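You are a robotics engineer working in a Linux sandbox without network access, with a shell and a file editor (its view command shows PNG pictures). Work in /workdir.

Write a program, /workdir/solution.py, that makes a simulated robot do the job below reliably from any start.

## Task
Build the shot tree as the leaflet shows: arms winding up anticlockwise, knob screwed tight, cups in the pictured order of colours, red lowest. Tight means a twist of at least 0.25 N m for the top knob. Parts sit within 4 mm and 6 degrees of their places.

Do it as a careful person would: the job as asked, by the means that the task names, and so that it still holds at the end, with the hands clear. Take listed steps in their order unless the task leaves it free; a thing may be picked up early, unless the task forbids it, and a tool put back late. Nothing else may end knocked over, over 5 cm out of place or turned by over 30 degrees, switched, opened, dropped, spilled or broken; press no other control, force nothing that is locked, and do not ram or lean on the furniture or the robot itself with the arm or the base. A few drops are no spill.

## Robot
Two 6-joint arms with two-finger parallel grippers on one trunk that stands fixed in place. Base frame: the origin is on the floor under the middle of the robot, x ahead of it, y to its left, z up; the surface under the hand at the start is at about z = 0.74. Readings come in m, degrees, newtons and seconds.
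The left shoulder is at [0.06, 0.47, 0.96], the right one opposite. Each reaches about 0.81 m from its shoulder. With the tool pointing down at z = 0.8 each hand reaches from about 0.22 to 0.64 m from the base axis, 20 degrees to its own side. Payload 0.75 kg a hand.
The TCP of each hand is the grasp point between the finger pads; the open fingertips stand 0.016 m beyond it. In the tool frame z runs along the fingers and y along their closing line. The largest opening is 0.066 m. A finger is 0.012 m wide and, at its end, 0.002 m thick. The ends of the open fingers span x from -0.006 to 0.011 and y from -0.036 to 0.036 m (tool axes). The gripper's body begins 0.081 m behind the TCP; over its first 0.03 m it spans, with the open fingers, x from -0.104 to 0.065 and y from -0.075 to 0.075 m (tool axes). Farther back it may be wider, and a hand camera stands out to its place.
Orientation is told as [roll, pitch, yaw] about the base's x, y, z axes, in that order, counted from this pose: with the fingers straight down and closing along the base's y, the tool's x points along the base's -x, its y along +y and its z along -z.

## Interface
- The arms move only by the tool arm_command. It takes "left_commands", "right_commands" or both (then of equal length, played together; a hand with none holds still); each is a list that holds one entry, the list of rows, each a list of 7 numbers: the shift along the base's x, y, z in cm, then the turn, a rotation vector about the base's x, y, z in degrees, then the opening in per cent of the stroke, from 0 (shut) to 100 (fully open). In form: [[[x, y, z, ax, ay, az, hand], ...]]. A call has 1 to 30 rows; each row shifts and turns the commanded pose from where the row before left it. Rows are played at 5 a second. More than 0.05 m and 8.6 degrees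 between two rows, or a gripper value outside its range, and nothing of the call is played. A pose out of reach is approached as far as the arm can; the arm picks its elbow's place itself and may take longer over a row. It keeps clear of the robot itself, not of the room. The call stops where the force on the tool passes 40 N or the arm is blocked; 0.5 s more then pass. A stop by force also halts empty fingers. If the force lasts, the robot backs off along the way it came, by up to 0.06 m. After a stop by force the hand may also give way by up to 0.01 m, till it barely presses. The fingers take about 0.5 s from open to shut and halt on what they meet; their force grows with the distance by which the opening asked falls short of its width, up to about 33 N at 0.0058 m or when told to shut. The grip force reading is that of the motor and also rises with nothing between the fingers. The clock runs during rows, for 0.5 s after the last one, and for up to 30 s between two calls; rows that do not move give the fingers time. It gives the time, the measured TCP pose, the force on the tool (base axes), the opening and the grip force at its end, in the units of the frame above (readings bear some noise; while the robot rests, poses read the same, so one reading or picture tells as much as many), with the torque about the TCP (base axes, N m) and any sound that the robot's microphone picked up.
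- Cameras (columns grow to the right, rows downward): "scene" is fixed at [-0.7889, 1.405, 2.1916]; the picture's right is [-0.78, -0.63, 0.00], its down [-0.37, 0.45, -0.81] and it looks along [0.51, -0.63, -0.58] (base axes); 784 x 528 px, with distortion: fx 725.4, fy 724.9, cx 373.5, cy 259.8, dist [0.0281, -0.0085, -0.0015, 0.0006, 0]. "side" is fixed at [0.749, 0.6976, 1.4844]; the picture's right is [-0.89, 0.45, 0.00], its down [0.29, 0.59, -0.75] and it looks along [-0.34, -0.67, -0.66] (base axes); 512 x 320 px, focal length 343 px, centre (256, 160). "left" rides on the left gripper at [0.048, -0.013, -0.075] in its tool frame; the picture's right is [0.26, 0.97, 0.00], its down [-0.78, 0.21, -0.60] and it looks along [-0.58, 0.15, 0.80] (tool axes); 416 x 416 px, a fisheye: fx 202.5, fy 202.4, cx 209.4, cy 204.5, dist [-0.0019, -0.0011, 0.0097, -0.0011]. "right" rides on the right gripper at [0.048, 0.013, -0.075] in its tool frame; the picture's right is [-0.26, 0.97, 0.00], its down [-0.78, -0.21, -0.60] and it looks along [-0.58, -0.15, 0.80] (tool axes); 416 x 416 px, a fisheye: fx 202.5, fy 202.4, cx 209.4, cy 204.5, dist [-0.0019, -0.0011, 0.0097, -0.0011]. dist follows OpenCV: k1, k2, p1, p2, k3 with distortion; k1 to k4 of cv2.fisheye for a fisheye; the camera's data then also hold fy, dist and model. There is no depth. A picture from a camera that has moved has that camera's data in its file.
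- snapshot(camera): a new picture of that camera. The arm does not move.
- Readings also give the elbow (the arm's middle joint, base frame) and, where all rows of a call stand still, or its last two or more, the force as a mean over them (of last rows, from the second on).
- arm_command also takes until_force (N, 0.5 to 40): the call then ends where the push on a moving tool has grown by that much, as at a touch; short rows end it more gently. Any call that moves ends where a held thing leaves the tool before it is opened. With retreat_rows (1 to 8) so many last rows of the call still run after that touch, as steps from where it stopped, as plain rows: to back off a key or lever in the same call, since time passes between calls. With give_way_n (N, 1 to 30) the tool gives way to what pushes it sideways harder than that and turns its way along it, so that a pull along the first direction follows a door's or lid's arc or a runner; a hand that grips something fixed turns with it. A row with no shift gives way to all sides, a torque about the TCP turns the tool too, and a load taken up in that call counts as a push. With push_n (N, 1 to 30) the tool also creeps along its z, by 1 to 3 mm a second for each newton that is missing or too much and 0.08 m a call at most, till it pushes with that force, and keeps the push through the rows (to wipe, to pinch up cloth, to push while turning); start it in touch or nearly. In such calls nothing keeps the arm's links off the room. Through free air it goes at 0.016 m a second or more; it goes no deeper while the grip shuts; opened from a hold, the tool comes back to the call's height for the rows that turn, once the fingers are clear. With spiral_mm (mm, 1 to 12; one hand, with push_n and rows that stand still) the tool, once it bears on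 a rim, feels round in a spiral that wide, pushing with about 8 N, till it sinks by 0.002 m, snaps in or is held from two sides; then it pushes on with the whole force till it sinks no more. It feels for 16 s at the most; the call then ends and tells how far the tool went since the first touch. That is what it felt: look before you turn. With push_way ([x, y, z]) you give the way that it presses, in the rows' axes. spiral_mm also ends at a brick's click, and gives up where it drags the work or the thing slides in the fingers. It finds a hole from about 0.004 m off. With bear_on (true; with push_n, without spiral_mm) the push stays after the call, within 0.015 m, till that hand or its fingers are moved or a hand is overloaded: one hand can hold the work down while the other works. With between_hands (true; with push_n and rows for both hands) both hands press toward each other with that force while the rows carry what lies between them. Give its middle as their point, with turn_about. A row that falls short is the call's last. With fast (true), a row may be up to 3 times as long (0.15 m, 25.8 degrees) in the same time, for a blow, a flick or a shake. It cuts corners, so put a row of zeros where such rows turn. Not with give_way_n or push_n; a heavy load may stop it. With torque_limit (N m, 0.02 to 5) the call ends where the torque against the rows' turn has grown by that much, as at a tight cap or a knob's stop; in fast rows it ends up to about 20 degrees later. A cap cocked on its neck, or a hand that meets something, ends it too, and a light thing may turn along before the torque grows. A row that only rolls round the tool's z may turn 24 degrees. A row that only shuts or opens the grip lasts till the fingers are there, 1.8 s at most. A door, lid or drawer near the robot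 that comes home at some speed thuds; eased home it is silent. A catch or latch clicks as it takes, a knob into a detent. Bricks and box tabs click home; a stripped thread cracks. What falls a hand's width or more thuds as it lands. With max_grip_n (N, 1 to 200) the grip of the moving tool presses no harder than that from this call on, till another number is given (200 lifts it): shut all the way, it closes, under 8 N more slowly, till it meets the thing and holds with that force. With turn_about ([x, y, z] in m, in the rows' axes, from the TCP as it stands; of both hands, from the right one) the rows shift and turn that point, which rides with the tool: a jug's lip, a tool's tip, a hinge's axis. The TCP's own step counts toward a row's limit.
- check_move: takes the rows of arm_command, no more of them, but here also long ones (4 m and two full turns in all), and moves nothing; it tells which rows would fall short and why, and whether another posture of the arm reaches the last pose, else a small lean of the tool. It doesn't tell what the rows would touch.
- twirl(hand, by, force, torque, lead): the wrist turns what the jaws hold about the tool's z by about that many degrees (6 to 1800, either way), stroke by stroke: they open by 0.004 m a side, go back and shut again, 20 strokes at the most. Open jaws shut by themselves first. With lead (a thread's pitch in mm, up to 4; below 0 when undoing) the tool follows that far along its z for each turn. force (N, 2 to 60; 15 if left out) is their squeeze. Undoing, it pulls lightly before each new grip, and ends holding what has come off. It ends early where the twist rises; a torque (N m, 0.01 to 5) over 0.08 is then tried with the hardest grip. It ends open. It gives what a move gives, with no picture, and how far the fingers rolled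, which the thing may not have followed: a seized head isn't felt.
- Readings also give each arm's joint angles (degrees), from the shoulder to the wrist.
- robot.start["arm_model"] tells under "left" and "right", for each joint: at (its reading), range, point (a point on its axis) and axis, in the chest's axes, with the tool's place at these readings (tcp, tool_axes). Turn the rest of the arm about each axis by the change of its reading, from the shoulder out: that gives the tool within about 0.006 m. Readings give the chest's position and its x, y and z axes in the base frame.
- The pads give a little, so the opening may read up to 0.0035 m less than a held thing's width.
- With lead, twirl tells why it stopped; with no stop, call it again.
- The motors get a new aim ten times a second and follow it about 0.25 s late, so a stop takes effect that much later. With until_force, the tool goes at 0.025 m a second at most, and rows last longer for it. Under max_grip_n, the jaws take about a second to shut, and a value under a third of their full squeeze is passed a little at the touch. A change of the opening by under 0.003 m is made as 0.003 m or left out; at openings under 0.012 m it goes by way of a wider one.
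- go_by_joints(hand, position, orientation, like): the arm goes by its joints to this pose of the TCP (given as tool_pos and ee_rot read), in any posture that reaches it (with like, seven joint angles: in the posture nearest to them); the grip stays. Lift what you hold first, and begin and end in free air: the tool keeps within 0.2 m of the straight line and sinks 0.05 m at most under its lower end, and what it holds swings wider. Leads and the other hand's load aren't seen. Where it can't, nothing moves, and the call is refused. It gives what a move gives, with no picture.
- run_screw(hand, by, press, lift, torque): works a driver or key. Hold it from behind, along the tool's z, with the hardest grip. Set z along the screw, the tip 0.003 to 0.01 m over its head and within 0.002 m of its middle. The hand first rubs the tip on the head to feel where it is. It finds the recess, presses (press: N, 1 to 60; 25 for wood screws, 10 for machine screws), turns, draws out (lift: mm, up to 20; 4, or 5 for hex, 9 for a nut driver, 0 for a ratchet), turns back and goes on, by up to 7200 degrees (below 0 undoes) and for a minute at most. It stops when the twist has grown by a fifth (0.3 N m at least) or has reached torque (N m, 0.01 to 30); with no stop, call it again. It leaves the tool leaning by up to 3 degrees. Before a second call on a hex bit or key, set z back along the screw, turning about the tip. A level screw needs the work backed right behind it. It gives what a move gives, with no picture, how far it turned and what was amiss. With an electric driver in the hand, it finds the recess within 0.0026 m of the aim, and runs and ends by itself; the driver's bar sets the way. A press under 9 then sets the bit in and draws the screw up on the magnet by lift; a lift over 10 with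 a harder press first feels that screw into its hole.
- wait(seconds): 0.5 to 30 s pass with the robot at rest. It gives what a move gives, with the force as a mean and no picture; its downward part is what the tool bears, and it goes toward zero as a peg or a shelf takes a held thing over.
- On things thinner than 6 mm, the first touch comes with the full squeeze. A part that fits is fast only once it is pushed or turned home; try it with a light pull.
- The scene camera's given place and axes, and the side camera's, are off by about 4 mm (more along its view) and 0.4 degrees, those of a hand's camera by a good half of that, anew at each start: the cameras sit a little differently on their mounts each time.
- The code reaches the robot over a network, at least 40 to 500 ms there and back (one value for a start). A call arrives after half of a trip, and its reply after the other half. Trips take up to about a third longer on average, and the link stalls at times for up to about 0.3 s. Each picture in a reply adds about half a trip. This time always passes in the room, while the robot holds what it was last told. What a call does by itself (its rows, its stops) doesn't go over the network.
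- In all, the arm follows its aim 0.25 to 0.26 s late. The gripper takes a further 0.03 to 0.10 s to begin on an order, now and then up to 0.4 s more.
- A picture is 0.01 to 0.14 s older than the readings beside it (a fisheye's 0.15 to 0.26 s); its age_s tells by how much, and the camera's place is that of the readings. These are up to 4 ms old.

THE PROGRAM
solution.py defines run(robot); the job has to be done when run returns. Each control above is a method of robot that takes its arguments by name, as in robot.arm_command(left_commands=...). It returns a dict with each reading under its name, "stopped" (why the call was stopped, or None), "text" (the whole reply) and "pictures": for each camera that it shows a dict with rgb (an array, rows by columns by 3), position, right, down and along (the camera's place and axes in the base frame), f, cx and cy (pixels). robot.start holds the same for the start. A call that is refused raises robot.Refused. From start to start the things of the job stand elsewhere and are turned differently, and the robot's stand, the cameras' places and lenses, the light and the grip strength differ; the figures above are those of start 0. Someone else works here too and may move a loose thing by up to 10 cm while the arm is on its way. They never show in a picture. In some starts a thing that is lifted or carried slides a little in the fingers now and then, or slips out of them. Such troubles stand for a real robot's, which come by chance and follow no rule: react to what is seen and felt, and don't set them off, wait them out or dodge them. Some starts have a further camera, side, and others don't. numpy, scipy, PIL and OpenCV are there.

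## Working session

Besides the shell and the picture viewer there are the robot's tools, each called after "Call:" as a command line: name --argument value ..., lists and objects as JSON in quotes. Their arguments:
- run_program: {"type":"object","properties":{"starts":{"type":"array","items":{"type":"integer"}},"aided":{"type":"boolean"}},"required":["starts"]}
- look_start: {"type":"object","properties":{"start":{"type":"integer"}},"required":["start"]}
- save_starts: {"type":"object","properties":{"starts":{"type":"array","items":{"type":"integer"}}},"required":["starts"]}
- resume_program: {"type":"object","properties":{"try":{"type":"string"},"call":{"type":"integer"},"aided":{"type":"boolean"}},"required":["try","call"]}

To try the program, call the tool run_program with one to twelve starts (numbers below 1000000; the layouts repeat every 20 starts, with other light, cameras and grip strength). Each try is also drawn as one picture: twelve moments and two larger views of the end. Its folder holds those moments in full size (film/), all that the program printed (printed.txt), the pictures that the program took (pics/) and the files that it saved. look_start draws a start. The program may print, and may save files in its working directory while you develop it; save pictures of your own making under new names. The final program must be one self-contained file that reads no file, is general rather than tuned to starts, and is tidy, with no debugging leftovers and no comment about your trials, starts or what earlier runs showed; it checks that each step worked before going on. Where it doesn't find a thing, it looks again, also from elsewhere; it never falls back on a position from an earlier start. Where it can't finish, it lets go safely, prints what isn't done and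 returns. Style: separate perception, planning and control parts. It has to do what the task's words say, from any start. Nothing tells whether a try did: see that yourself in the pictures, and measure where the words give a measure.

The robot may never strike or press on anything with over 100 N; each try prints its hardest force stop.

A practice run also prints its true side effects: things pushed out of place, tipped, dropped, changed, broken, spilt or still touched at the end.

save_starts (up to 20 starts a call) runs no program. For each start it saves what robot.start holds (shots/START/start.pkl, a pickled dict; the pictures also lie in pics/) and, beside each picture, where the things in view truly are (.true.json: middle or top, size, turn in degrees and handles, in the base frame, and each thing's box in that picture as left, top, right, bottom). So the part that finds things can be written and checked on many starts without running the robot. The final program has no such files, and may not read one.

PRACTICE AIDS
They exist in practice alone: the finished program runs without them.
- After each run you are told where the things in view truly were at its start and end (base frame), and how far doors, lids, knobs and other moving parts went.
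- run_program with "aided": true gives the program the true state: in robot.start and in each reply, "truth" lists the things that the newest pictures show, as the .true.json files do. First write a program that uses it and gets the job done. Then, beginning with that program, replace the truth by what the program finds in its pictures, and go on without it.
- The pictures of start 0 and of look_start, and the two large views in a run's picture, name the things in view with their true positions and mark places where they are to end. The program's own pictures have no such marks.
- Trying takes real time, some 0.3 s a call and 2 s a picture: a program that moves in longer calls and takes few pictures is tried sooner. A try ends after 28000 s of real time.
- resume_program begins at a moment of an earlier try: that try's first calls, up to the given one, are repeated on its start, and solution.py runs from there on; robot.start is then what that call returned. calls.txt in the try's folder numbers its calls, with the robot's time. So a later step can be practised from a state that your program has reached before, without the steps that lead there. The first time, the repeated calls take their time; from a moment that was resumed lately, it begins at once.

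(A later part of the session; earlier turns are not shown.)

```bash
cd /workdir; awk '/===== pink/{f=1} f' runs/029_start202/out.txt | cut -c1-200 | head -70
```

```text
c734 ===== pink cup in its dish
c734 reach pink cup left tilt 30 below az 15 cost 0.0
   travel c735 r [ 0.16 -0.11 -0.28 -0.05  0.29  0.26]
   travel c736 l [-0.17  0.12 -0.12  0.37  0.03 -0.52]
   look c737  n 1
   path c738 l at [580.77 292.45  48.9 ] err [ 1.12  1.12 -1.36] [0.06 0.02 0.28] F [ 0.4 -0.1 -0.4] T [0.   0.04 0.04] w 58.2
   look c739  n 1
   align [1.48 1.98 0.29]
   grip 0.0418 0.043
   path c741 l at [579.57 292.82 102.63] err [-1.15  0.49 -0.64] [-0.01  0.13 -0.06] F [ 2.8 -1.6 -0.8] T [0.04 0.02 0.02] w 41.8
   look c742 pin*:0.62/0.91/1 n 1
   travel c743 l [ 0.01  0.31 -0.31 -0.19 -0.2   0.17]
   look c744 arm:0.66/0.83/17 tre:0.26/1.00/6 pin*:0.62/0.85/2 n 10
   path c745 l at [548.2   63.56 243.54] err [ 1.04  1.85 -1.36] [-0.02  0.15  0.34] F [ 6.2 -4.6  1.6] T [ 0.04  0.07 -0.02] w 41.8
   look c746 arm:0.70/0.80/15 tre:0.24/0.98/3 pin*:0.62/0.90/1 n 11
   align [1.79 1.71 0.54]
   path c747 l at [545.9   61.97 245.63] err [-1.23  0.1   0.6 ] [ 0.05  0.18 -0.45] F [-3.4  3.4 -1.8] T [-0.08 -0.07  0.01] w 41.8
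   look c748 tre:0.24/1.00/2 pin*:0.62/0.88/0 n 11
   align [1.33 0.75 0.53]
   path c749 l at [548.06  61.52 246.84] err [ 0.95 -0.5   1.77] [-0.03 -0.24  0.07] F [ 1.  -0.4 -0.1] T [ 0.01 -0.06  0.02] w 41.8
   look c750 tre:0.24/0.98/4 pin*:0.62/0.90/0 n 9
   align [0.97 1.74 0.15]
   path c751 l at [546.56  60.54 241.59] err [ 0.2  -1.3  12.53] [-0.87 -0.74  0.14] F [-2.8  3.8 -0.2] T [-0.09 -0.1   0.03] w 41.4
   look c752 tre:0.23/1.00/4 pin*:0.62/0.60/12 n 10
c752 cup in? [-0.95 -1.98 11.95] 1.2746
   path c753 l at [546.09  62.75 247.32] err [-0.77  0.86  2.61] [-0.02  0.06 -0.06] F [-4.1  3.6 -2. ] T [-0.09 -0.04 -0.01] w 41.4
   look c754 tre:0.24/1.00/3 pin*:0.62/0.73/12 n 12
   align [1.16 2.96 0.18]
   path c755 l at [545.85  62.72 246.46] err [-0.79  1.    2.17] [0.13 0.04 0.2 ] F [-5.   4.2 -3.3] T [-0.08 -0.13  0.01] w 41.4
   look c756 tre:0.23/1.00/2 pin*:0.62/0.78/5 n 12
   align [1.5  2.49 0.5 ]
   path c757 l at [545.41  60.98 244.42] err [-1.4  -0.65  0.38] [-0.15  0.08  0.02] F [ 1.8 -3.2  0.5] T [0.06 0.08 0.  ] w 41.4
   look c758 tre:0.24/1.00/6 pin*:0.62/0.84/2 n 11
   align [1.47 0.75 0.59]
   path c759 l at [547.07  60.54 244.87] err [ 0.07 -1.05  0.92] [-0.09  0.04 -0.04] F [-3.3  2.7 -1.9] T [-0.03 -0.11  0.05] w 41.4
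   look c760 tre:0.24/0.98/2 pin*:0.62/0.87/1 n 11
   align [0.96 0.61 0.33]
   path c761 l at [547.07  59.48 229.4 ] err [ 0.57 -1.8   1.4 ] [-0.39 -0.48 -0.11] F [ 0.3 -0.3  2.3] T [-0.11 -0.11  0.03] w 39.0
   look c762 tre:0.22/1.00/2 pin*:0.36/0.31/4 n 11
c762 cup in? [-0.77 -1.81  0.47] 0.6009
   path c764 l at [545.36  61.27 266.16] err [-0.55  0.04  2.61] [-0.1  -0.21 -0.21] F [-4.3  3.5 -1.3] T [0.04 0.02 0.  ] w 55.8
   look c765 arm:0.62/0.46/12 tre:0.26/0.73/4 pin:0.77/0.31/5 n 11
c765 cup set [0. 0. 0.] 0.0
   path c766 l at [547.03  60.4  301.01] err [ 1.6  -0.39 -5.1 ] [0.04 0.17 0.11] F [ 6.6 -4.2  3.4] T [ 0.03  0.08 -0.04] w 55.8
c766 search pink cup
   travel c767 l [ 0.16 -0.25  0.24 -0.07 -0.07 -0.16]
   look c768 tre:0.31/1.00/2 n 16 LOST pink cup
   travel c770 l [-0.1   0.35 -0.01  0.03 -0.    0.29]
   look c771 arm:0.36/0.53/0 tre:0.26/1.00/0 n 14 LOST pink cup
   again pink cup []
   travel c772 l [-0.14  0.39 -0.87 -0.16  0.37 -0.1 ]
   look c773 tre:0.29/1.00/0 n 11 LOST pink cup
   again pink cup []
   travel c774 l [ 0.21  0.17 -0.02 -0.02 -0.09  0.08]
   look c775 arm:0.67/0.59/1 tre:0.20/1.00/0 n 10 LOST pink cup
   again pink cup []
   travel c777 l [-0.01  0.33 -0.17  0.17  0.18 -0.05]
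   look c778 tre:0.30/1.00/0 n 10 LOST pink cup
   again pink cup []
   travel c779 l [ 0.22  0.25  0.16 -0.12 -0.38 -0.01]
   look c780 tre:0.19/1.00/1 n 16 LOST pink cup
   again pink cup []
   travel c781 l [-0.52  0.07 -0.4  -0.61  0.53  0.36]
   look c782 tre:0.21/1.00/0 n 14 LOST pink cup
   again pink cup []
   travel c783 l [-0.25 -0.82  1.25  0.04 -0.08 -0.18]
   look c784 arm:0.59/0.54/3 tre:0.31/1.00/1 n 14 LOST pink cup
   again pink cup [((np.float64(0.7784260456378643), np.float64(0.5889423076923077), 0), array([ 0.77, -0.08,  0.  ])), ((np.float64(0.7981995403766633), np.float64(0.7250000000000001), 1), array([ 0.
c784 ===== pink cup in its dish
c784 relay inf inf
```

```bash
cd /workdir && ls && wc -l src/*.py && cat solution.py && cat build.py && cat harness.py
```

```text
__pycache__
a7.py
a8.py
an5.py
an6.py
build.py
dev2.py
dev_main.py
devlog.py
e1.py
e2.py
e3.py
e4.py
f0.txt
f1.py
f1.txt
f2.py
f3.py
f4.py
f5.py
f6.py
fa.pkl
fake.py
fb.pkl
final.py
geom.pkl
harness.py
k1.py
k2.py
k3.py
k4.py
k5.py
k6.py
k7.py
k8.py
kin.py
lay.py
mont.py
moves.pkl
old
opt_survey.py
ov
ov.py
p1.py
p2.py
p3.py
p4.py
pics
plot.py
pnp.py
r1.py
r2.py
r3.py
replay.py
runs
shots
show.py
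solution.py
src
start0
sub.py
t2.py
t3.py
t4.py
v
vis.py
w1.py
w2.py
w3.py
w4.py
z.py
   305 src/a_geometry.py
   656 src/b_perception.py
   332 src/c_planning.py
    89 src/d_control.py
   242 src/e_handling.py
   394 src/f_job.py
  2018 total
import os; os.environ['OMP_NUM_THREADS']=os.environ['OPENBLAS_NUM_THREADS']='1'
import sys; sys.path.insert(0,'/workdir')
import harness, devlog, cv2
cv2.setNumThreads(1)
P=harness.load()
def job(robot):
    P.trace=lambda kind,*a:kind=='job' and devlog.attach(P,a[0],robot)
    P.run(robot)
def run(robot): harness.main(robot,job)
"concatenates src into one file without the trace calls, and lists unused names"
import ast,glob,re,sys
src=''.join(open(f).read() for f in sorted(glob.glob('/workdir/src/?_*.py')))
drop=set()
for n in ast.walk(ast.parse(src)):
    if isinstance(n,ast.Expr) and isinstance(n.value,ast.Call) and getattr(n.value.func,'id',None)=='trace': drop|=set(range(n.lineno,n.end_lineno+1))
out=''.join(l for i,l in enumerate(src.splitlines(True),1) if i not in drop).rstrip()+'\n'
tree=ast.parse(out); open('/workdir/final.py','w').write(out)
words=re.findall(r'[A-Za-z_]\w*',re.sub(r'""".*?"""|#[^\n]*','',out,flags=re.S))
print('once only:',sorted({n for x in ast.walk(tree) for n in ([x.id] if isinstance(x,ast.Name) and isinstance(x.ctx,ast.Store) else [x.name] if isinstance(x,(ast.FunctionDef,ast.ClassDef)) else [x.attr] if isinstance(x,ast.Attribute) and isinstance(x.ctx,ast.Store) else [a.asname or a.name for a in x.names] if isinstance(x,(ast.Import,ast.ImportFrom)) else []) if words.count(n)==1}))
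for f in ast.walk(tree):
    if isinstance(f,ast.FunctionDef):
        st={x.id for x in ast.walk(f) if isinstance(x,ast.Name) and isinstance(x.ctx,ast.Store)}|{a.arg for a in f.args.args}; ld={x.id for x in ast.walk(f) if isinstance(x,ast.Name) and isinstance(x.ctx,ast.Load)}
        if st-ld-{'_','self'}: print('unused in',f.name,st-ld-{'_','self'})
import builtins,symtable
g={};exec(compile(out,'final','exec'),g)
def walk(t):
    for s in t.get_symbols():
        if s.is_global() and s.is_referenced() and s.get_name() not in g and not hasattr(builtins,s.get_name()): print('undefined',s.get_name(),t.get_name())
    for c in t.get_children(): walk(c)
walk(symtable.symtable(out,'final','exec'))
print('lines',out.count('\n'),'long:',[i for i,l in enumerate(out.splitlines(),1) if len(l)>120])
import pickle,sys,glob,time,traceback,types,cv2,numpy as np
np.set_printoptions(precision=2,suppress=True,linewidth=200)
def load(parts='*',root='/workdir/src'):
    m=types.ModuleType('prog'); sys.modules['prog']=m; m.trace=lambda *a:None
    for f in sorted(glob.glob(root+'/'+parts+'_*.py')): exec(compile(open(f).read(),f,'exec'),m.__dict__)
    return m
def slim(r):
    r=dict(r); r.pop('arm_model',None)
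    r['pictures']={c:dict(p,rgb=cv2.imencode('.png',p['rgb'])[1]) for c,p in (r.get('pictures') or {}).items()}
    return r
def fat(r):
    r=dict(r); r['pictures']={c:dict(p,rgb=cv2.imdecode(p['rgb'],1)) for c,p in r['pictures'].items()}
    return r
class Recorder:
    def __init__(s,robot):
        s.robot=robot; s.start=robot.start; s.Refused=robot.Refused; s.log=[]; s.file=open('log.pkl','wb'); s.keep('start',{},robot.start)
    def keep(s,name,k,r): s.log.append(0); pickle.dump((name,k,slim(r)),s.file); s.file.flush(); s.time=r.get('time_s',getattr(s,'__dict__').get('time'))
    def __getattr__(s,name):
        def call(**k):
            r=getattr(s.robot,name)(**k); s.keep(name,k,r); return r
        return call
def main(robot,f):
    rec=Recorder(robot); out=sys.stdout; sys.stdout=open('out.txt','w',buffering=1); t=time.time(); c=time.process_time()
    try: f(rec)
    except Exception: traceback.print_exc(file=sys.stdout); print(traceback.format_exc()[-600:],file=out)
    finally:
        sys.stdout.close(); sys.stdout=out; print(''.join(l for l in open('out.txt') if l.startswith(('Setback','Stopping','Not done','The shot','While')))[-900:],end='')
        print('calls',len(rec.log),'real',round(time.time()-t),'cpu',round(time.process_time()-c))
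def log(run,start=None):
    f=open(glob.glob('/workdir/runs/%03d_start%s'%(run,'*' if start is None else start))[0]+'/log.pkl','rb'); L=[]
    while f.peek(1): L.append(pickle.load(f))
    return L[0] if isinstance(L[0],list) else L
```

```bash
cd /workdir && cat src/f_job.py
```

```text
# ======================================================================================================
# The job
# ======================================================================================================

OVER_STUD = STUD_TOP + 0.014
ON_STUD, KNOB_HOME = 0.2093, FIRST_SEAT + 8 * RING_HEIGHT  # the knob's bottom at both ends of the thread
# Heights of a part's bottom: where it meets the top, where it is pushed to and where it counts as on; the turn meanwhile.
Entry = namedtuple("Entry", "top aim past turn")
ONTO_POST = Entry(POST_TOP, POST_SHOULDER - 0.006, POST_SHOULDER - 0.0025, 0.0)
ONTO_STUD = Entry(STUD_TOP, ON_STUD - 0.001, STUD_TOP - 0.002, 55 * DEG)
SEATED = spread(0.25, (0.4, 0.6, 2))
KNOB_LIFT = 0.025
# Twists in N m, as read. They leave room for the joints' friction over the 0.25 N m that are asked for.
# A weak grip slips over the knurl before the first is reached, so the second counts too if it is read often.
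TIGHT, TIGHT_IF_OFTEN, OFTEN = 0.45, 0.3, 8
CUP_LIFT = 0.035
MOST_STEPS, MOST_TRIES = 70, 8


class Job:
    def __init__(self, robot):
        self.hands = Hands(robot)
        self.world, self.planner = self.hands.world, self.hands.planner
        self.tree = self.knob = None
        self.arms, self.cups, self.stack = [], [], []
        self.tight, self.twists = False, []
        self.cleared = Counter()

    def on_post(self, height, yaw=0.0):
        return self.world.pose(self.tree) @ flat_pose(0, 0, yaw, height)

    def in_tree(self, body):
        return invert(self.world.pose(self.tree)) @ self.world.pose(body)

    def jolted(self, shift, turn):
        """The tree has been touched, so it and its arms may have moved by some mm and degrees."""
        self.world.loosen(self.tree, spread((shift, shift, 0), (0, 0, turn)))
        for arm in self.stack:
            self.world.loosen(arm, spread(0, (0, 0, turn)))

    # ---- Getting to know the robot and the table ----

    def survey(self):
        hands, world = self.hands, self.world
        for side, limb in hands.limbs.items():
            start = forward(side, limb.q)[2]
            up = inverse(side, raised(start, max(0.31 - start[2, 3], 0)))
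            limb.travel([up] if side == "right" else [up, mirrored(side, PARK)])
        views = []
        for side, limb in hands.limbs.items():
            for q in SURVEY:
                limb.travel([mirrored(side, q)])
                views.append(hands.picture(side))
            if side == "right":
                limb.travel([PARK])
        hands.active = "left"
        calibrate_roughly(world, views)
        rough = world.doubt.copy()
        find_parts(world, views)
        for view in views:
            world.observe(view)
        self.tree, self.knob = world.bodies[0], world.bodies[-1]
        self.arms = [body for body in world.bodies if body.shape is ARM]
        self.cups = sorted((b for b in world.bodies if b.shape is CUP), key=lambda b: COLOUR_ORDER.index(b.colour))
        for body in world.bodies:
            self.planner.extent.include(body)
        world.move("right", hands.limbs["right"].q)
        if self.tree.lost:
            raise Trouble("cannot find the base with the post")
        close = self.sight_post()
        world.doubt = rough
        for body in world.bodies:
            if not body.lost:
                world.put(body, flat_pose(*body.local[:2, 3], yaw_of(body.local)), ON_TABLE)
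        for view in views + close:
            world.observe(view)
        for side, limb in hands.limbs.items():
            world.move(side, limb.q)
        hands.find_lost()
        turn = flat_pose(0, 0, self.planner.tree_turn(self.tree, self.cups))
        world.put(self.tree, self.tree.local @ turn, spread((1, 1, 0.1), (0.05, 0.05, 0.7)))
        trace("step", "tree", self.tree.local[:2, 3] * 1000, yaw_of(self.tree.local) / DEG)

    def sight_post(self):
        """Looks at the post from close by until it is plain how its facets are turned. Gives these views."""
        views = []
        for distance, steepness in ((0.13, 45), (0.12, 60), (0.14, 30)):
            for view in self.hands.view_from_above(self.on_post(0.185)[:3, 3], distance, steepness * DEG, 3):
                views.append(view)
                yaw = post_yaw(views, self.tree)
                if yaw is not None and len(views) > 1:
                    self.tree.local = flat_pose(*self.tree.local[:2, 3], yaw)
                    return views
        raise Trouble("cannot make out the post's facets")

    def task_for(self, body):
        """The grasps with which a part can be set in its place, and that place."""
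        if body.shape is ARM:
            level = len(self.stack)
            lowest = max(seat(level)[2, 3], 0.165)
            return THREADING_GRASPS, Goal(self.on_post(lowest, level * FACET)[None], OVER_STUD - lowest)
        if body.shape is KNOB:
            return SCREWING_GRASPS, Goal(all_round(self.on_post(ON_STUD)), KNOB_LIFT, clockwise(ONTO_STUD.turn))
        level = self.cups.index(body)
        arm = self.stack[level].local if level < len(self.stack) else seat(level)
        return GRASPS["cup"], Goal(all_round(self.on_post(0) @ arm @ IN_DISH), CUP_LIFT)

    def remoteness(self, body):
        """Level distance from the post's axis to a part."""
        balls = balls_of(body.shape)
        return (np.linalg.norm(moved(self.in_tree(body), balls[:, :3])[:, :2], axis=1) - balls[:, 3]).min()

    def clear_away(self, body):
        """Takes a part to a place on the table where it is out of the way and easy to get at."""
        self.cleared[body] += 1
        leg = self.planner.relay(body, *self.task_for(body))
        if leg.side is None:
            raise Trouble(f"no way to clear the {body.name} away")
        self.hands.shift(body, leg)

    def uncover(self, body):
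        for blocker in self.planner.blockers(body):
            if self.cleared[blocker] < 3:
                self.clear_away(blocker)

    def make_room(self):
        """Clears away the parts that the tree would grow into or shut in."""
        for body in self.world.loose():
            too_near = body.shape is not ARM and self.remoteness(body) < CROWN
            if self.cleared[body] < 3 and (too_near or self.planner.shut_in(body)):
                self.uncover(body)
                self.clear_away(body)

    def fetch(self, body):
        self.uncover(body)
        return self.hands.bring(body, *self.task_for(body))

    def slip_on(self, body, side, yaw, entry):
        """Works a held part down over the post or the stud, with a wobble that grows from try to try."""
        hands = self.hands
        trace("step", "thread", len(self.stack))

        def aim(height, off=np.eye(4)):
            return hands.tool_for(body, self.on_post(height, yaw) @ off)

        hands.carry(body, side, self.on_post(OVER_STUD, yaw))
        for attempt in range(6):
            hands.glide(side, aim(entry.top + 0.003), pace=0.008)
            hands.align(side, lambda: aim(entry.top + 0.003), (0.0008, 0.0025, 0.8 * DEG))
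            turns = entry.turn * eased(4 + 2 * attempt + int(entry.turn / (4.5 * DEG)))
            steps = [(height, 0) for height in np.linspace(entry.top, entry.aim, 6)] + [(entry.aim, t) for t in turns]
            sizes = np.sin(np.linspace(0, np.pi, len(steps))) * attempt
            hands.trace_path(side, np.array([
                aim(height, flat_pose(0.5 * MM * size * np.cos(1.3 * k), 0.5 * MM * size * np.sin(1.3 * k),
                                      0.7 * DEG * size * np.sin(0.9 * k) - turn))
                for k, ((height, turn), size) in enumerate(zip(steps, sizes))]), touching=True)
            self.jolted(0.2, 0.2)
            hands.look(side)
            trace("step", "threaded?", attempt, to_twist(invert(flat_pose(0, 0, yaw)) @ self.in_tree(body)) / np.r_[[MM] * 3, [DEG] * 3])
            if self.in_tree(body)[2, 3] < entry.past:
                return
            hands.rise(side, 0.01)
        hands.rise(side, 0.03)
        raise Trouble(f"the {body.name} does not go on")

    # ---- Arms ----

    def mount_arm(self):
        """Puts the next arm on the post."""
        def effort(arm):
            direct, access = self.planner.direct(arm, *self.task_for(arm)), self.planner.access(arm)
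            return min(direct.cost, 4 + access.cost) + 8 * min(self.remoteness(arm), 0.25)

        self.make_room()
        level = len(self.stack)
        arm = min((arm for arm in self.arms if arm not in self.stack), key=effort)
        side = self.fetch(arm).side
        self.slip_on(arm, side, level * FACET, ONTO_POST)
        self.lower(arm, side, level)
        if not arm.sliding:
            for below in range(level + 1):
                self.straighten(below)

    def lower(self, arm, side, level):
        """Guides a threaded arm down as far as the hand can follow; from there it slides home by itself."""
        hands, limb = self.hands, self.hands.limbs[side]
        home = seat(level)[2, 3]
        heights = np.linspace(ONTO_POST.aim - 0.005, home - 0.001, 40)
        tools = hands.tool_for(arm, raised(self.on_post(0, level * FACET), heights))
        q = self.world.readings(side, tools)
        free = within_limits(q) & (self.planner.room(side, [arm]).clearance(q, opening_for(limb.width)) > 0.003)
        last = max(np.argmin(np.r_[free, False]) - 1, 0)
        self.stack.append(arm)
        try:
            hands.glide(side, tools[last], pace=0.006, touching=True)
            for press in (0.002, 0.005, 0.01, None) if free.all() else ():
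                hands.look(side)
                trace("step", "seat", self.in_tree(arm)[2, 3] - home)
                if self.in_tree(arm)[2, 3] < home + 0.0015 or press is None:
                    break
                hands.glide(side, hands.tool_for(arm, self.on_post(home - press, level * FACET)), touching=True)
        finally:
            seated = self.in_tree(arm)[2, 3] < home + 0.0025
            hands.let_go(arm, side, seat(level), SEATED, self.tree)
        for below in [arm] if not seated else self.stack:
            below.sliding = not seated
        hands.rise(side, OVER_STUD - heights[last])
        self.jolted(0.4, 0.4)
        trace("step", "released at", heights[last], seated)

    def straighten(self, level):
        """Takes a seated arm to the middle of its play on the post, by shutting the fingers round its dish."""
        hands, arm = self.hands, self.stack[level]
        off = yaw_of(invert(seat(level)) @ arm.local)
        trace("step", "straight?", level, off / DEG, np.sqrt(self.world.doubt[arm.slot, arm.slot][5, 5]) / DEG)
        if abs(off) < 1.5 * DEG:
            return

        def place():
            return self.on_post(0) @ seat(level)

        cost, side, grasp, _ = self.planner.direct(arm, STRAIGHTENING_GRASPS, Goal(place()[None], CUP_LIFT), False)
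        if cost > 4:
            return
        hands.reach(arm, side, grasp, CUP_LIFT, place)
        hands.limbs[side].grip(0, 4)
        hands.let_go(arm, side, seat(level), SEATED, self.tree)
        for above in self.stack[level + 1:]:
            above.local = flat_pose(0, 0, -off) @ above.local
            self.world.loosen(above, spread(0, (0, 0, 2)))
        hands.rise(side, CUP_LIFT)
        self.jolted(0.3, 0.3)
        hands.look(side)
        trace("step", "straightened", np.array([yaw_of(invert(seat(k)) @ a.local) / DEG for k, a in enumerate(self.stack)]))

    # ---- Knob ----

    def start_knob(self):
        """Sets the knob over the stud. Let go of there, it sinks onto the start of the thread."""
        hands, knob = self.hands, self.knob
        self.tight, self.twists = False, []
        _, side, _, planned = self.fetch(knob)
        self.slip_on(knob, side, yaw_of(invert(self.on_post(0)) @ planned), ONTO_STUD)
        hands.let_go(knob, side, flat_pose(0, 0, 0, ON_STUD), spread((0.2, 0.2, 1), 0.3), self.tree)
        hands.rise(side, KNOB_LIFT)

    def screw_knob(self):
        """Turns the knob down in strokes about the post until it is tight."""
        hands, knob = self.hands, self.knob
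        moves = {arc: self.planner.direct(knob, SCREWING_GRASPS, Goal(
            self.world.pose(knob)[None], KNOB_LIFT, clockwise(arc)), False) for arc in DEG * np.array([40, 60, 80, 100])}
        arc = min(moves, key=lambda arc: moves[arc].cost + 250 * DEG / arc)
        _, side, grasp, _ = moves[arc]
        trace("step", "arc", arc / DEG, [round(m.cost, 1) for m in moves.values()])
        if side is None:
            raise Trouble("no hand can turn the knob")

        def aim(turn=0.0, press=0.0):
            down = THREAD_PITCH * turn / (2 * np.pi) + press
            return self.world.pose(knob) @ flat_pose(0, 0, -turn, -down) @ grasp["tool"]

        hands.reach(knob, side, grasp, KNOB_LIFT)
        limb, resists = hands.limbs[side], False
        for _ in range(int(9 * 2 * np.pi / arc)):
            limb.grip(0, SQUEEZE["knob"])
            knob.lost = abs(limb.width - 2 * KNOB_RADIUS) > 0.004
            if knob.lost:
                raise Trouble("the knob is not on the stud")
            if resists:
                resists = self.tighten(side, aim, arc)
            else:
                path = np.array([aim(turn, 0.001) for turn in arc * eased(int(arc / (5 * DEG)))])
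                limb.follow(self.world.readings(side, path), touching=True, torque_limit=0.15)
                resists = bool(limb.stopped) or limb.twist() > 0.2
                trace("step", "stroke", limb.stopped, limb.force, limb.twist(), limb.width)
            limb.grip(opening_for(2 * KNOB_RADIUS))
            self.world.move(side, limb.q)
            knob.local = raised(knob.local, -THREAD_PITCH * arc / (2 * np.pi))
            self.world.loosen(knob, spread((0, 0, 0.25), 0))
            self.jolted(0.5, 0.4)
            hands.glide(side, aim(), turn_pace=7 * DEG)
            hands.align(side, aim, (0.0012, 0.002, 3 * DEG), 0 if self.tight else 3)
            trace("step", "knob at", knob.local[2, 3] * 1000, "tree", self.tree.local[:2, 3] * 1000, yaw_of(self.tree.local) / DEG)
            if self.tight:
                break
        hands.rise(side, KNOB_LIFT)
        if not self.tight or knob.local[2, 3] > KNOB_HOME + 0.003:
            self.tight, self.twists = False, []
            raise Trouble("the knob is not down and tight")

    def tighten(self, side, aim, arc):
        """Turns the gripped knob in small steps, reading the twist after each. Tells whether it resists."""
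        turn, twists = 0.0, [0.0]
        while turn < arc and not self.tight:
            turn += (8 if twists[-1] < 0.2 else 3) * DEG
            self.hands.glide(side, aim(turn, 0.004), touching=True)  # pressing down keeps the base from walking
            twists.append(self.hands.limbs[side].twist())
            self.twists.append(twists[-1])
            self.tight = np.mean(twists[-2:]) > TIGHT or np.sum(np.array(self.twists) > TIGHT_IF_OFTEN) >= OFTEN
            dragged = np.linalg.norm((self.world.tool(side) - aim(turn))[:2, 3])
            if dragged > 0.005:
                self.jolted(4, 3)
                break
        trace("step", "twists", np.array(twists[1:]), turn / DEG, dragged * 1000)
        return np.mean(twists[-3:]) > 0.1

    # ---- Cups ----

    def in_dish(self, level):
        """Pose of a level's cup, from its place in the dish."""
        return invert(self.world.pose(self.stack[level]) @ IN_DISH) @ self.world.pose(self.cups[level])

    def is_set(self, level):
        cup, off = self.cups[level], self.in_dish(level)
        return not cup.lost and np.hypot(*off[:2, 3]) < 0.0035 and abs(off[2, 3]) < 0.003 and tilt_of(off) < 5 * DEG

    def set_cup(self, level):
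        hands, cup, arm = self.hands, self.cups[level], self.stack[level]
        _, side, _, planned = self.fetch(cup)
        place = IN_DISH @ flat_pose(0, 0, yaw_of(invert(self.world.pose(arm)) @ planned))

        def aim(height):
            return hands.tool_for(cup, self.world.pose(arm) @ raised(place, height))

        over_rim = DISH_HEIGHT - DISH_FLOOR + 0.005
        hands.carry(cup, side, self.world.pose(arm) @ raised(place, CUP_LIFT))
        for _ in range(4):
            hands.glide(side, aim(over_rim), pace=0.008)
            hands.align(side, lambda: aim(over_rim), (0.001, 0.0025, 1.5 * DEG))
            hands.glide(side, aim(-0.001), pace=0.003, touching=True)
            self.jolted(0.1, 0.1)
            hands.look(side)
            trace("step", "cup in?", self.in_dish(level)[:3, 3] * 1000, tilt_of(self.in_dish(level)) / DEG)
            if self.in_dish(level)[2, 3] < 0.004:
                break
        else:
            hands.rise(side, CUP_LIFT)
            raise Trouble(f"the {cup.name} does not go into its dish")
        hands.let_go(cup, side, place, spread((1.2, 1.2, 0.7), 1), arm)
        hands.rise(side, CUP_LIFT)
        hands.look(side)
        cup.lost |= not cup.seen
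        trace("step", "cup set", self.in_dish(level)[:3, 3] * 1000, tilt_of(self.in_dish(level)) / DEG)

    # ---- The whole ----

    def to_do(self):
        """The steps that are still open, in their order, each with what it is to bring about."""
        steps = [(f"arm {level + 1} on the post", self.mount_arm) for level in range(len(self.stack), 8)]
        if self.knob.holder is not self.tree:
            steps.append(("knob on the stud", self.start_knob))
        if self.knob.holder is not self.tree or not self.tight:
            steps.append(("knob tight", self.screw_knob))
        return steps + [(f"{cup.name} in its dish", partial(self.set_cup, level)) for level, cup in enumerate(self.cups)
                        if level >= len(self.stack) or not self.is_set(level)]

    def inspect(self):
        """Looks at the whole tree once more, and gives the steps that turn out to be open."""
        list(self.hands.view_from_above(self.on_post(0.12)[:3, 3], 0.3, 55 * DEG, 2))
        trace("step", "final", np.array([yaw_of(invert(seat(k)) @ a.local) / DEG for k, a in enumerate(self.stack)]), np.array([np.hypot(*self.in_dish(k)[:2, 3]) * 1000 for k in range(8)]))
        return self.to_do()

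    def build(self):
        hands, before, in_vain = self.hands, np.inf, 0
        self.survey()
        for _ in range(MOST_STEPS):
            steps = self.to_do() or self.inspect()
            before, in_vain = len(steps), 0 if len(steps) < before else in_vain + 1
            if not steps or in_vain >= MOST_TRIES:
                break
            try:
                hands.free_hands()
                hands.find_lost()
                for _, step in self.to_do()[:1]:
                    trace("step", "=====", _)
                    step()
            except Trouble as trouble:
                trace("step", "TROUBLE", trouble)
                print("Setback:", trouble)
                self.planner.shunned[hands.active].append(self.world.tool(hands.active))


def run(robot):
    job = Job(robot)
    trace("job", job)
    try:
        job.build()
    except (Trouble, robot.Refused) as trouble:
        print("Stopping:", trouble)
    job.hands.withdraw()
    undone = [name for name, _ in job.to_do()] if job.knob else ["the whole tree"]
    print("Not done: " + ", ".join(undone) if undone else "The shot tree is built.")
```

```bash
cd /workdir && cat src/e_handling.py
```

```text
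# ======================================================================================================
# Handling: looking, picking and placing, each checked by sight
# ======================================================================================================

SQUEEZE = {"arm": 200, "cup": 9, "knob": 200}  # N; 200 is the hardest grip
JUST_GRASPED = spread((1.2, 0.8, 1.2), (1.5, 2.5, 2))  # in the tool's frame


class Hands:
    """Both robot arms with their cameras, working on the map."""

    def __init__(self, robot):
        self.robot = robot
        self.limbs = {side: Limb(robot, side) for side in SIDES}
        self.world = Map({side: invert(tool_reading(side, robot.start)) @ camera_reading(robot.start["pictures"][side])
                          for side in SIDES})
        self.planner = Planner(self.world)
        self.active = "right"  # the other arm is parked

    def held(self, side):
        return next((body for body in self.world.bodies if body.holder == side), None)

    def picture(self, side):
        limb, picture = self.limbs[side], self.robot.snapshot(camera=side)["pictures"][side]
        return View(side, picture, self.world.mounts[side], limb.q, limb.width)

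    def look(self, side):
        """Corrects the map by a new picture; loose parts that are gone from their places count as lost."""
        view = self.picture(side)
        for body in self.world.observe(view):
            body.lost = body in self.world.loose() or body.shape is CUP and body.holder not in SIDES
        trace("look", view)
        return view

    def arrived(self, side):
        """Notes the end of a move, and makes sure that it was not stopped and that the hand has not lost its part."""
        limb, body = self.limbs[side], self.held(side)
        self.world.move(side, limb.q)
        if body:
            self.world.loosen(body, spread(0.15, 0.25))
            if limb.width < 0.02:
                body.holder, body.local, body.lost = None, flat_pose(*self.world.pose(body)[:2, 3]), True
                raise Trouble(f"the {body.name} slipped out of the {side} hand")
        if limb.stopped:
            raise Trouble(f"the {side} arm was stopped: {limb.stopped}")

    def travel(self, side, q, opening=None):
        """Goes to a posture by a free way, once the other arm is parked."""
        if side != self.active:
            self.travel(self.active, mirrored(self.active, PARK))
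            self.active = side
        limb, body, load = self.limbs[side], self.held(side), None
        if body:
            load = balls_of(body.shape)
            load[:, :3] = moved(body.local, load[:, :3])
        limb.travel(self.planner.room(side, [body]).route(limb.q, q, max(limb.width, opening or 0), load), opening)
        self.arrived(side)
        trace("travel", side, limb.q - q)

    def trace_path(self, side, tools, **options):
        """Follows tool poses, one a row."""
        limb = self.limbs[side]
        path = self.world.readings(side, tools)
        if np.abs(np.diff(np.vstack([limb.q, path]), axis=0)).max() > 40 * DEG:
            raise Trouble(f"the {side} wrist cannot follow")
        limb.follow(path, **options)
        self.arrived(side)
        trace("path", side, tools[-1])

    def glide(self, side, T, pace=0.012, turn_pace=4 * DEG, **options):
        """Takes the tool straight to a pose."""
        start = self.world.tool(side)
        distance, angle = apart(start, T)
        self.trace_path(side, between(start, T, eased(int(max(distance / pace, angle / turn_pace)) + 1)), **options)

    def tool_for(self, body, T):
        return T @ invert(body.local)

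    def align(self, side, aim, tolerance, tries=4):
        """Looks and corrects until the tool is at aim(). tolerance: level distance, height and angle."""
        for left in range(tries, -1, -1):
            self.look(side)
            now, wanted = self.world.tool(side), aim()
            off = moved(now, PINCH[None])[0] - moved(wanted, PINCH[None])[0]
            error = np.array([np.hypot(*off[:2]), abs(off[2]), apart(now, wanted)[1]])
            trace("align", error)
            if (error < tolerance).all() or not left:
                return (error / tolerance).max()
            self.glide(side, wanted)

    def rise(self, side, height=LIFT):
        self.glide(side, raised(self.world.tool(side), height))

    def reach(self, body, side, grasp, lift=LIFT, place=None):
        """Brings the open fingers round a part, or round the pose place() that the part is near to."""
        world = self.world
        trace("step", "reach", body.name, side, grasp)

        def aim():
            return (place() if place else world.pose(body)) @ grasp["tool"]

        planned = aim()
        self.travel(side, world.readings(side, raised(planned, lift)), opening_for(grasp["width"]))
        self.look(side)
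        body.lost |= body.holder is None and not body.seen
        shift = apart(planned, aim())[0]
        if body.lost or shift > 0.015:
            raise Trouble(f"the {body.name} is not where it was")
        if shift > 0.003 and np.isinf(self.planner.room(side, [body]).rate(aim()[None], self.limbs[side].width, lift)[0]):
            raise Trouble(f"no room to take the {body.name}")
        self.glide(side, aim())
        if self.align(side, aim, (0.0015, 0.002, 3 * DEG), 3) > 2.5 or body.lost:
            raise Trouble(f"cannot get the fingers round the {body.name}")

    def pick(self, body, side, grasp):
        world, limb = self.world, self.limbs[side]
        self.reach(body, side, grasp)
        limb.grip(0, SQUEEZE[body.shape.name])
        trace("grip", limb.width, grasp["width"])
        if abs(limb.width + 0.001 - grasp["width"]) > 0.005:
            world.loosen(body, world.shove(body))
            raise Trouble(f"missed the {body.name}")
        local = invert(world.tool(side)) @ world.pose(body)
        local[1, 3] -= moved(local @ grasp["tool"], PINCH[None])[0, 1]
        to_part = adjoint(invert(pose(p=-PINCH) @ local))
        world.put(body, local, to_part @ JUST_GRASPED @ to_part.T, side)
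        self.rise(side)

    def carry(self, body, side, T):
        """Takes a held part to a pose in free air, and sees how it lies in the hand before and after."""
        self.look(side)
        q = self.world.readings(side, self.tool_for(body, T))
        if not ((q > JOINT_MIN - 3 * DEG) & (q < JOINT_MAX + 3 * DEG)).all():
            raise Trouble(f"the {body.name} has slid too far in the fingers")
        self.travel(side, q)
        self.look(side)
        if not body.seen:
            raise Trouble(f"cannot make out the {body.name} in the hand")

    def let_go(self, body, side, local, doubt, holder=None):
        limb = self.limbs[side]
        limb.grip(opening_for(limb.width))
        self.world.move(side, limb.q)
        self.world.put(body, local, doubt, holder)

    def put_down(self, body, side, T):
        """Sets a held part on the table."""
        trace("step", "put down", body.name, side, T[:3, 3])
        self.carry(body, side, raised(T, LIFT))
        self.glide(side, self.tool_for(body, raised(T, 0.004)))
        self.look(side)
        self.glide(side, self.tool_for(body, raised(T, -0.001)), pace=0.003, touching=True)
        at = self.world.pose(body)
        if tilt_of(T) < 0.1:
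            self.let_go(body, side, flat_pose(*at[:2, 3], yaw_of(at)), ON_TABLE)
        else:
            self.let_go(body, side, at, spread(4, 6))
        self.rise(side)
        self.look(side)
        body.lost |= not body.seen

    def shift(self, body, leg):
        self.pick(body, leg.side, leg.grasp)
        self.put_down(body, leg.side, leg.pose)
        self.find_lost()

    def bring(self, body, grasps, goal):
        """Gets a part into a hand that can take it to a goal, by way of the table if need be. Gives that move."""
        for stops in range(3):
            move = self.planner.direct(body, grasps, goal)
            if move.cost > EASY * (1 + stops):
                leg = self.planner.relay(body, grasps, goal)
                trace("step", "relay", move.cost, leg.cost)
                if leg.cost + 2 < move.cost:
                    self.shift(body, leg)
                    continue
            if move.side:
                self.pick(body, move.side, move.grasp)
                return move
            break
        raise Trouble(f"no way to take the {body.name} to its place")

    def view_from_above(self, point, distance, steepness, count):
        """Yields views of a point from different directions, with the arm at work if it can."""
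        taken = []
        for side in sorted(SIDES, key=lambda s: s != self.active):
            for q, azimuth in zip(*self.planner.viewpoints(side, point, distance, steepness)):
                if len(taken) < count and all(abs(wrap(azimuth - other)) > 50 * DEG for other in taken):
                    taken.append(azimuth)
                    self.travel(side, q, STROKE)
                    yield self.look(side)

    def look_around(self, point):
        """Yields views, first of the table near a point and then of all of it."""
        yield from self.view_from_above(point, 0.3, 65 * DEG, 3)
        for side in sorted(SIDES, key=lambda s: s != self.active):
            for q in SURVEY:
                self.travel(side, mirrored(side, q), STROKE)
                yield self.look(side)

    def find_lost(self):
        """Searches until no part counts as lost."""
        for body in self.world.bodies:
            if body.lost:
                trace("step", "search", body.name)
                views = []
                for view in self.look_around(self.world.pose(body)[:3, 3]):
                    views.append(view)
                    if len(views) > 1 and find_again(self.world, views[-3:], body):
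                        self.planner.extent.include(body)
                        break
                else:
                    raise Trouble(f"cannot find the {body.name}")

    def free_hands(self):
        """After trouble: puts down what a hand still holds and lifts the hand clear."""
        side = self.active
        limb, body = self.limbs[side], self.held(side)
        if body is None and limb.opening == 0:
            limb.grip(opening_for(max(limb.width, 0.035)))
        self.world.move(side, limb.q)
        if self.planner.room(side).clearance(limb.q[None], limb.width)[0] < 0.015:
            self.rise(side, 0.04)
        if body:
            self.look(side)
            T = self.planner.way_down(body, side, np.array((invert(body.local), limb.width, 0), Grasp))
            if T is None:
                raise Trouble(f"nowhere to put the {body.name} down")
            self.put_down(body, side, T)

    def withdraw(self):
        """Leaves both hands empty and parked, as far as that can be done."""
        limb = self.limbs[self.active]
        for _ in range(3):
            try:
                self.free_hands()
                return self.travel(self.active, mirrored(self.active, PARK))
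            except (Trouble, self.robot.Refused) as trouble:
                print("While withdrawing:", trouble)
        limb.grip(opening_for(limb.width))
```

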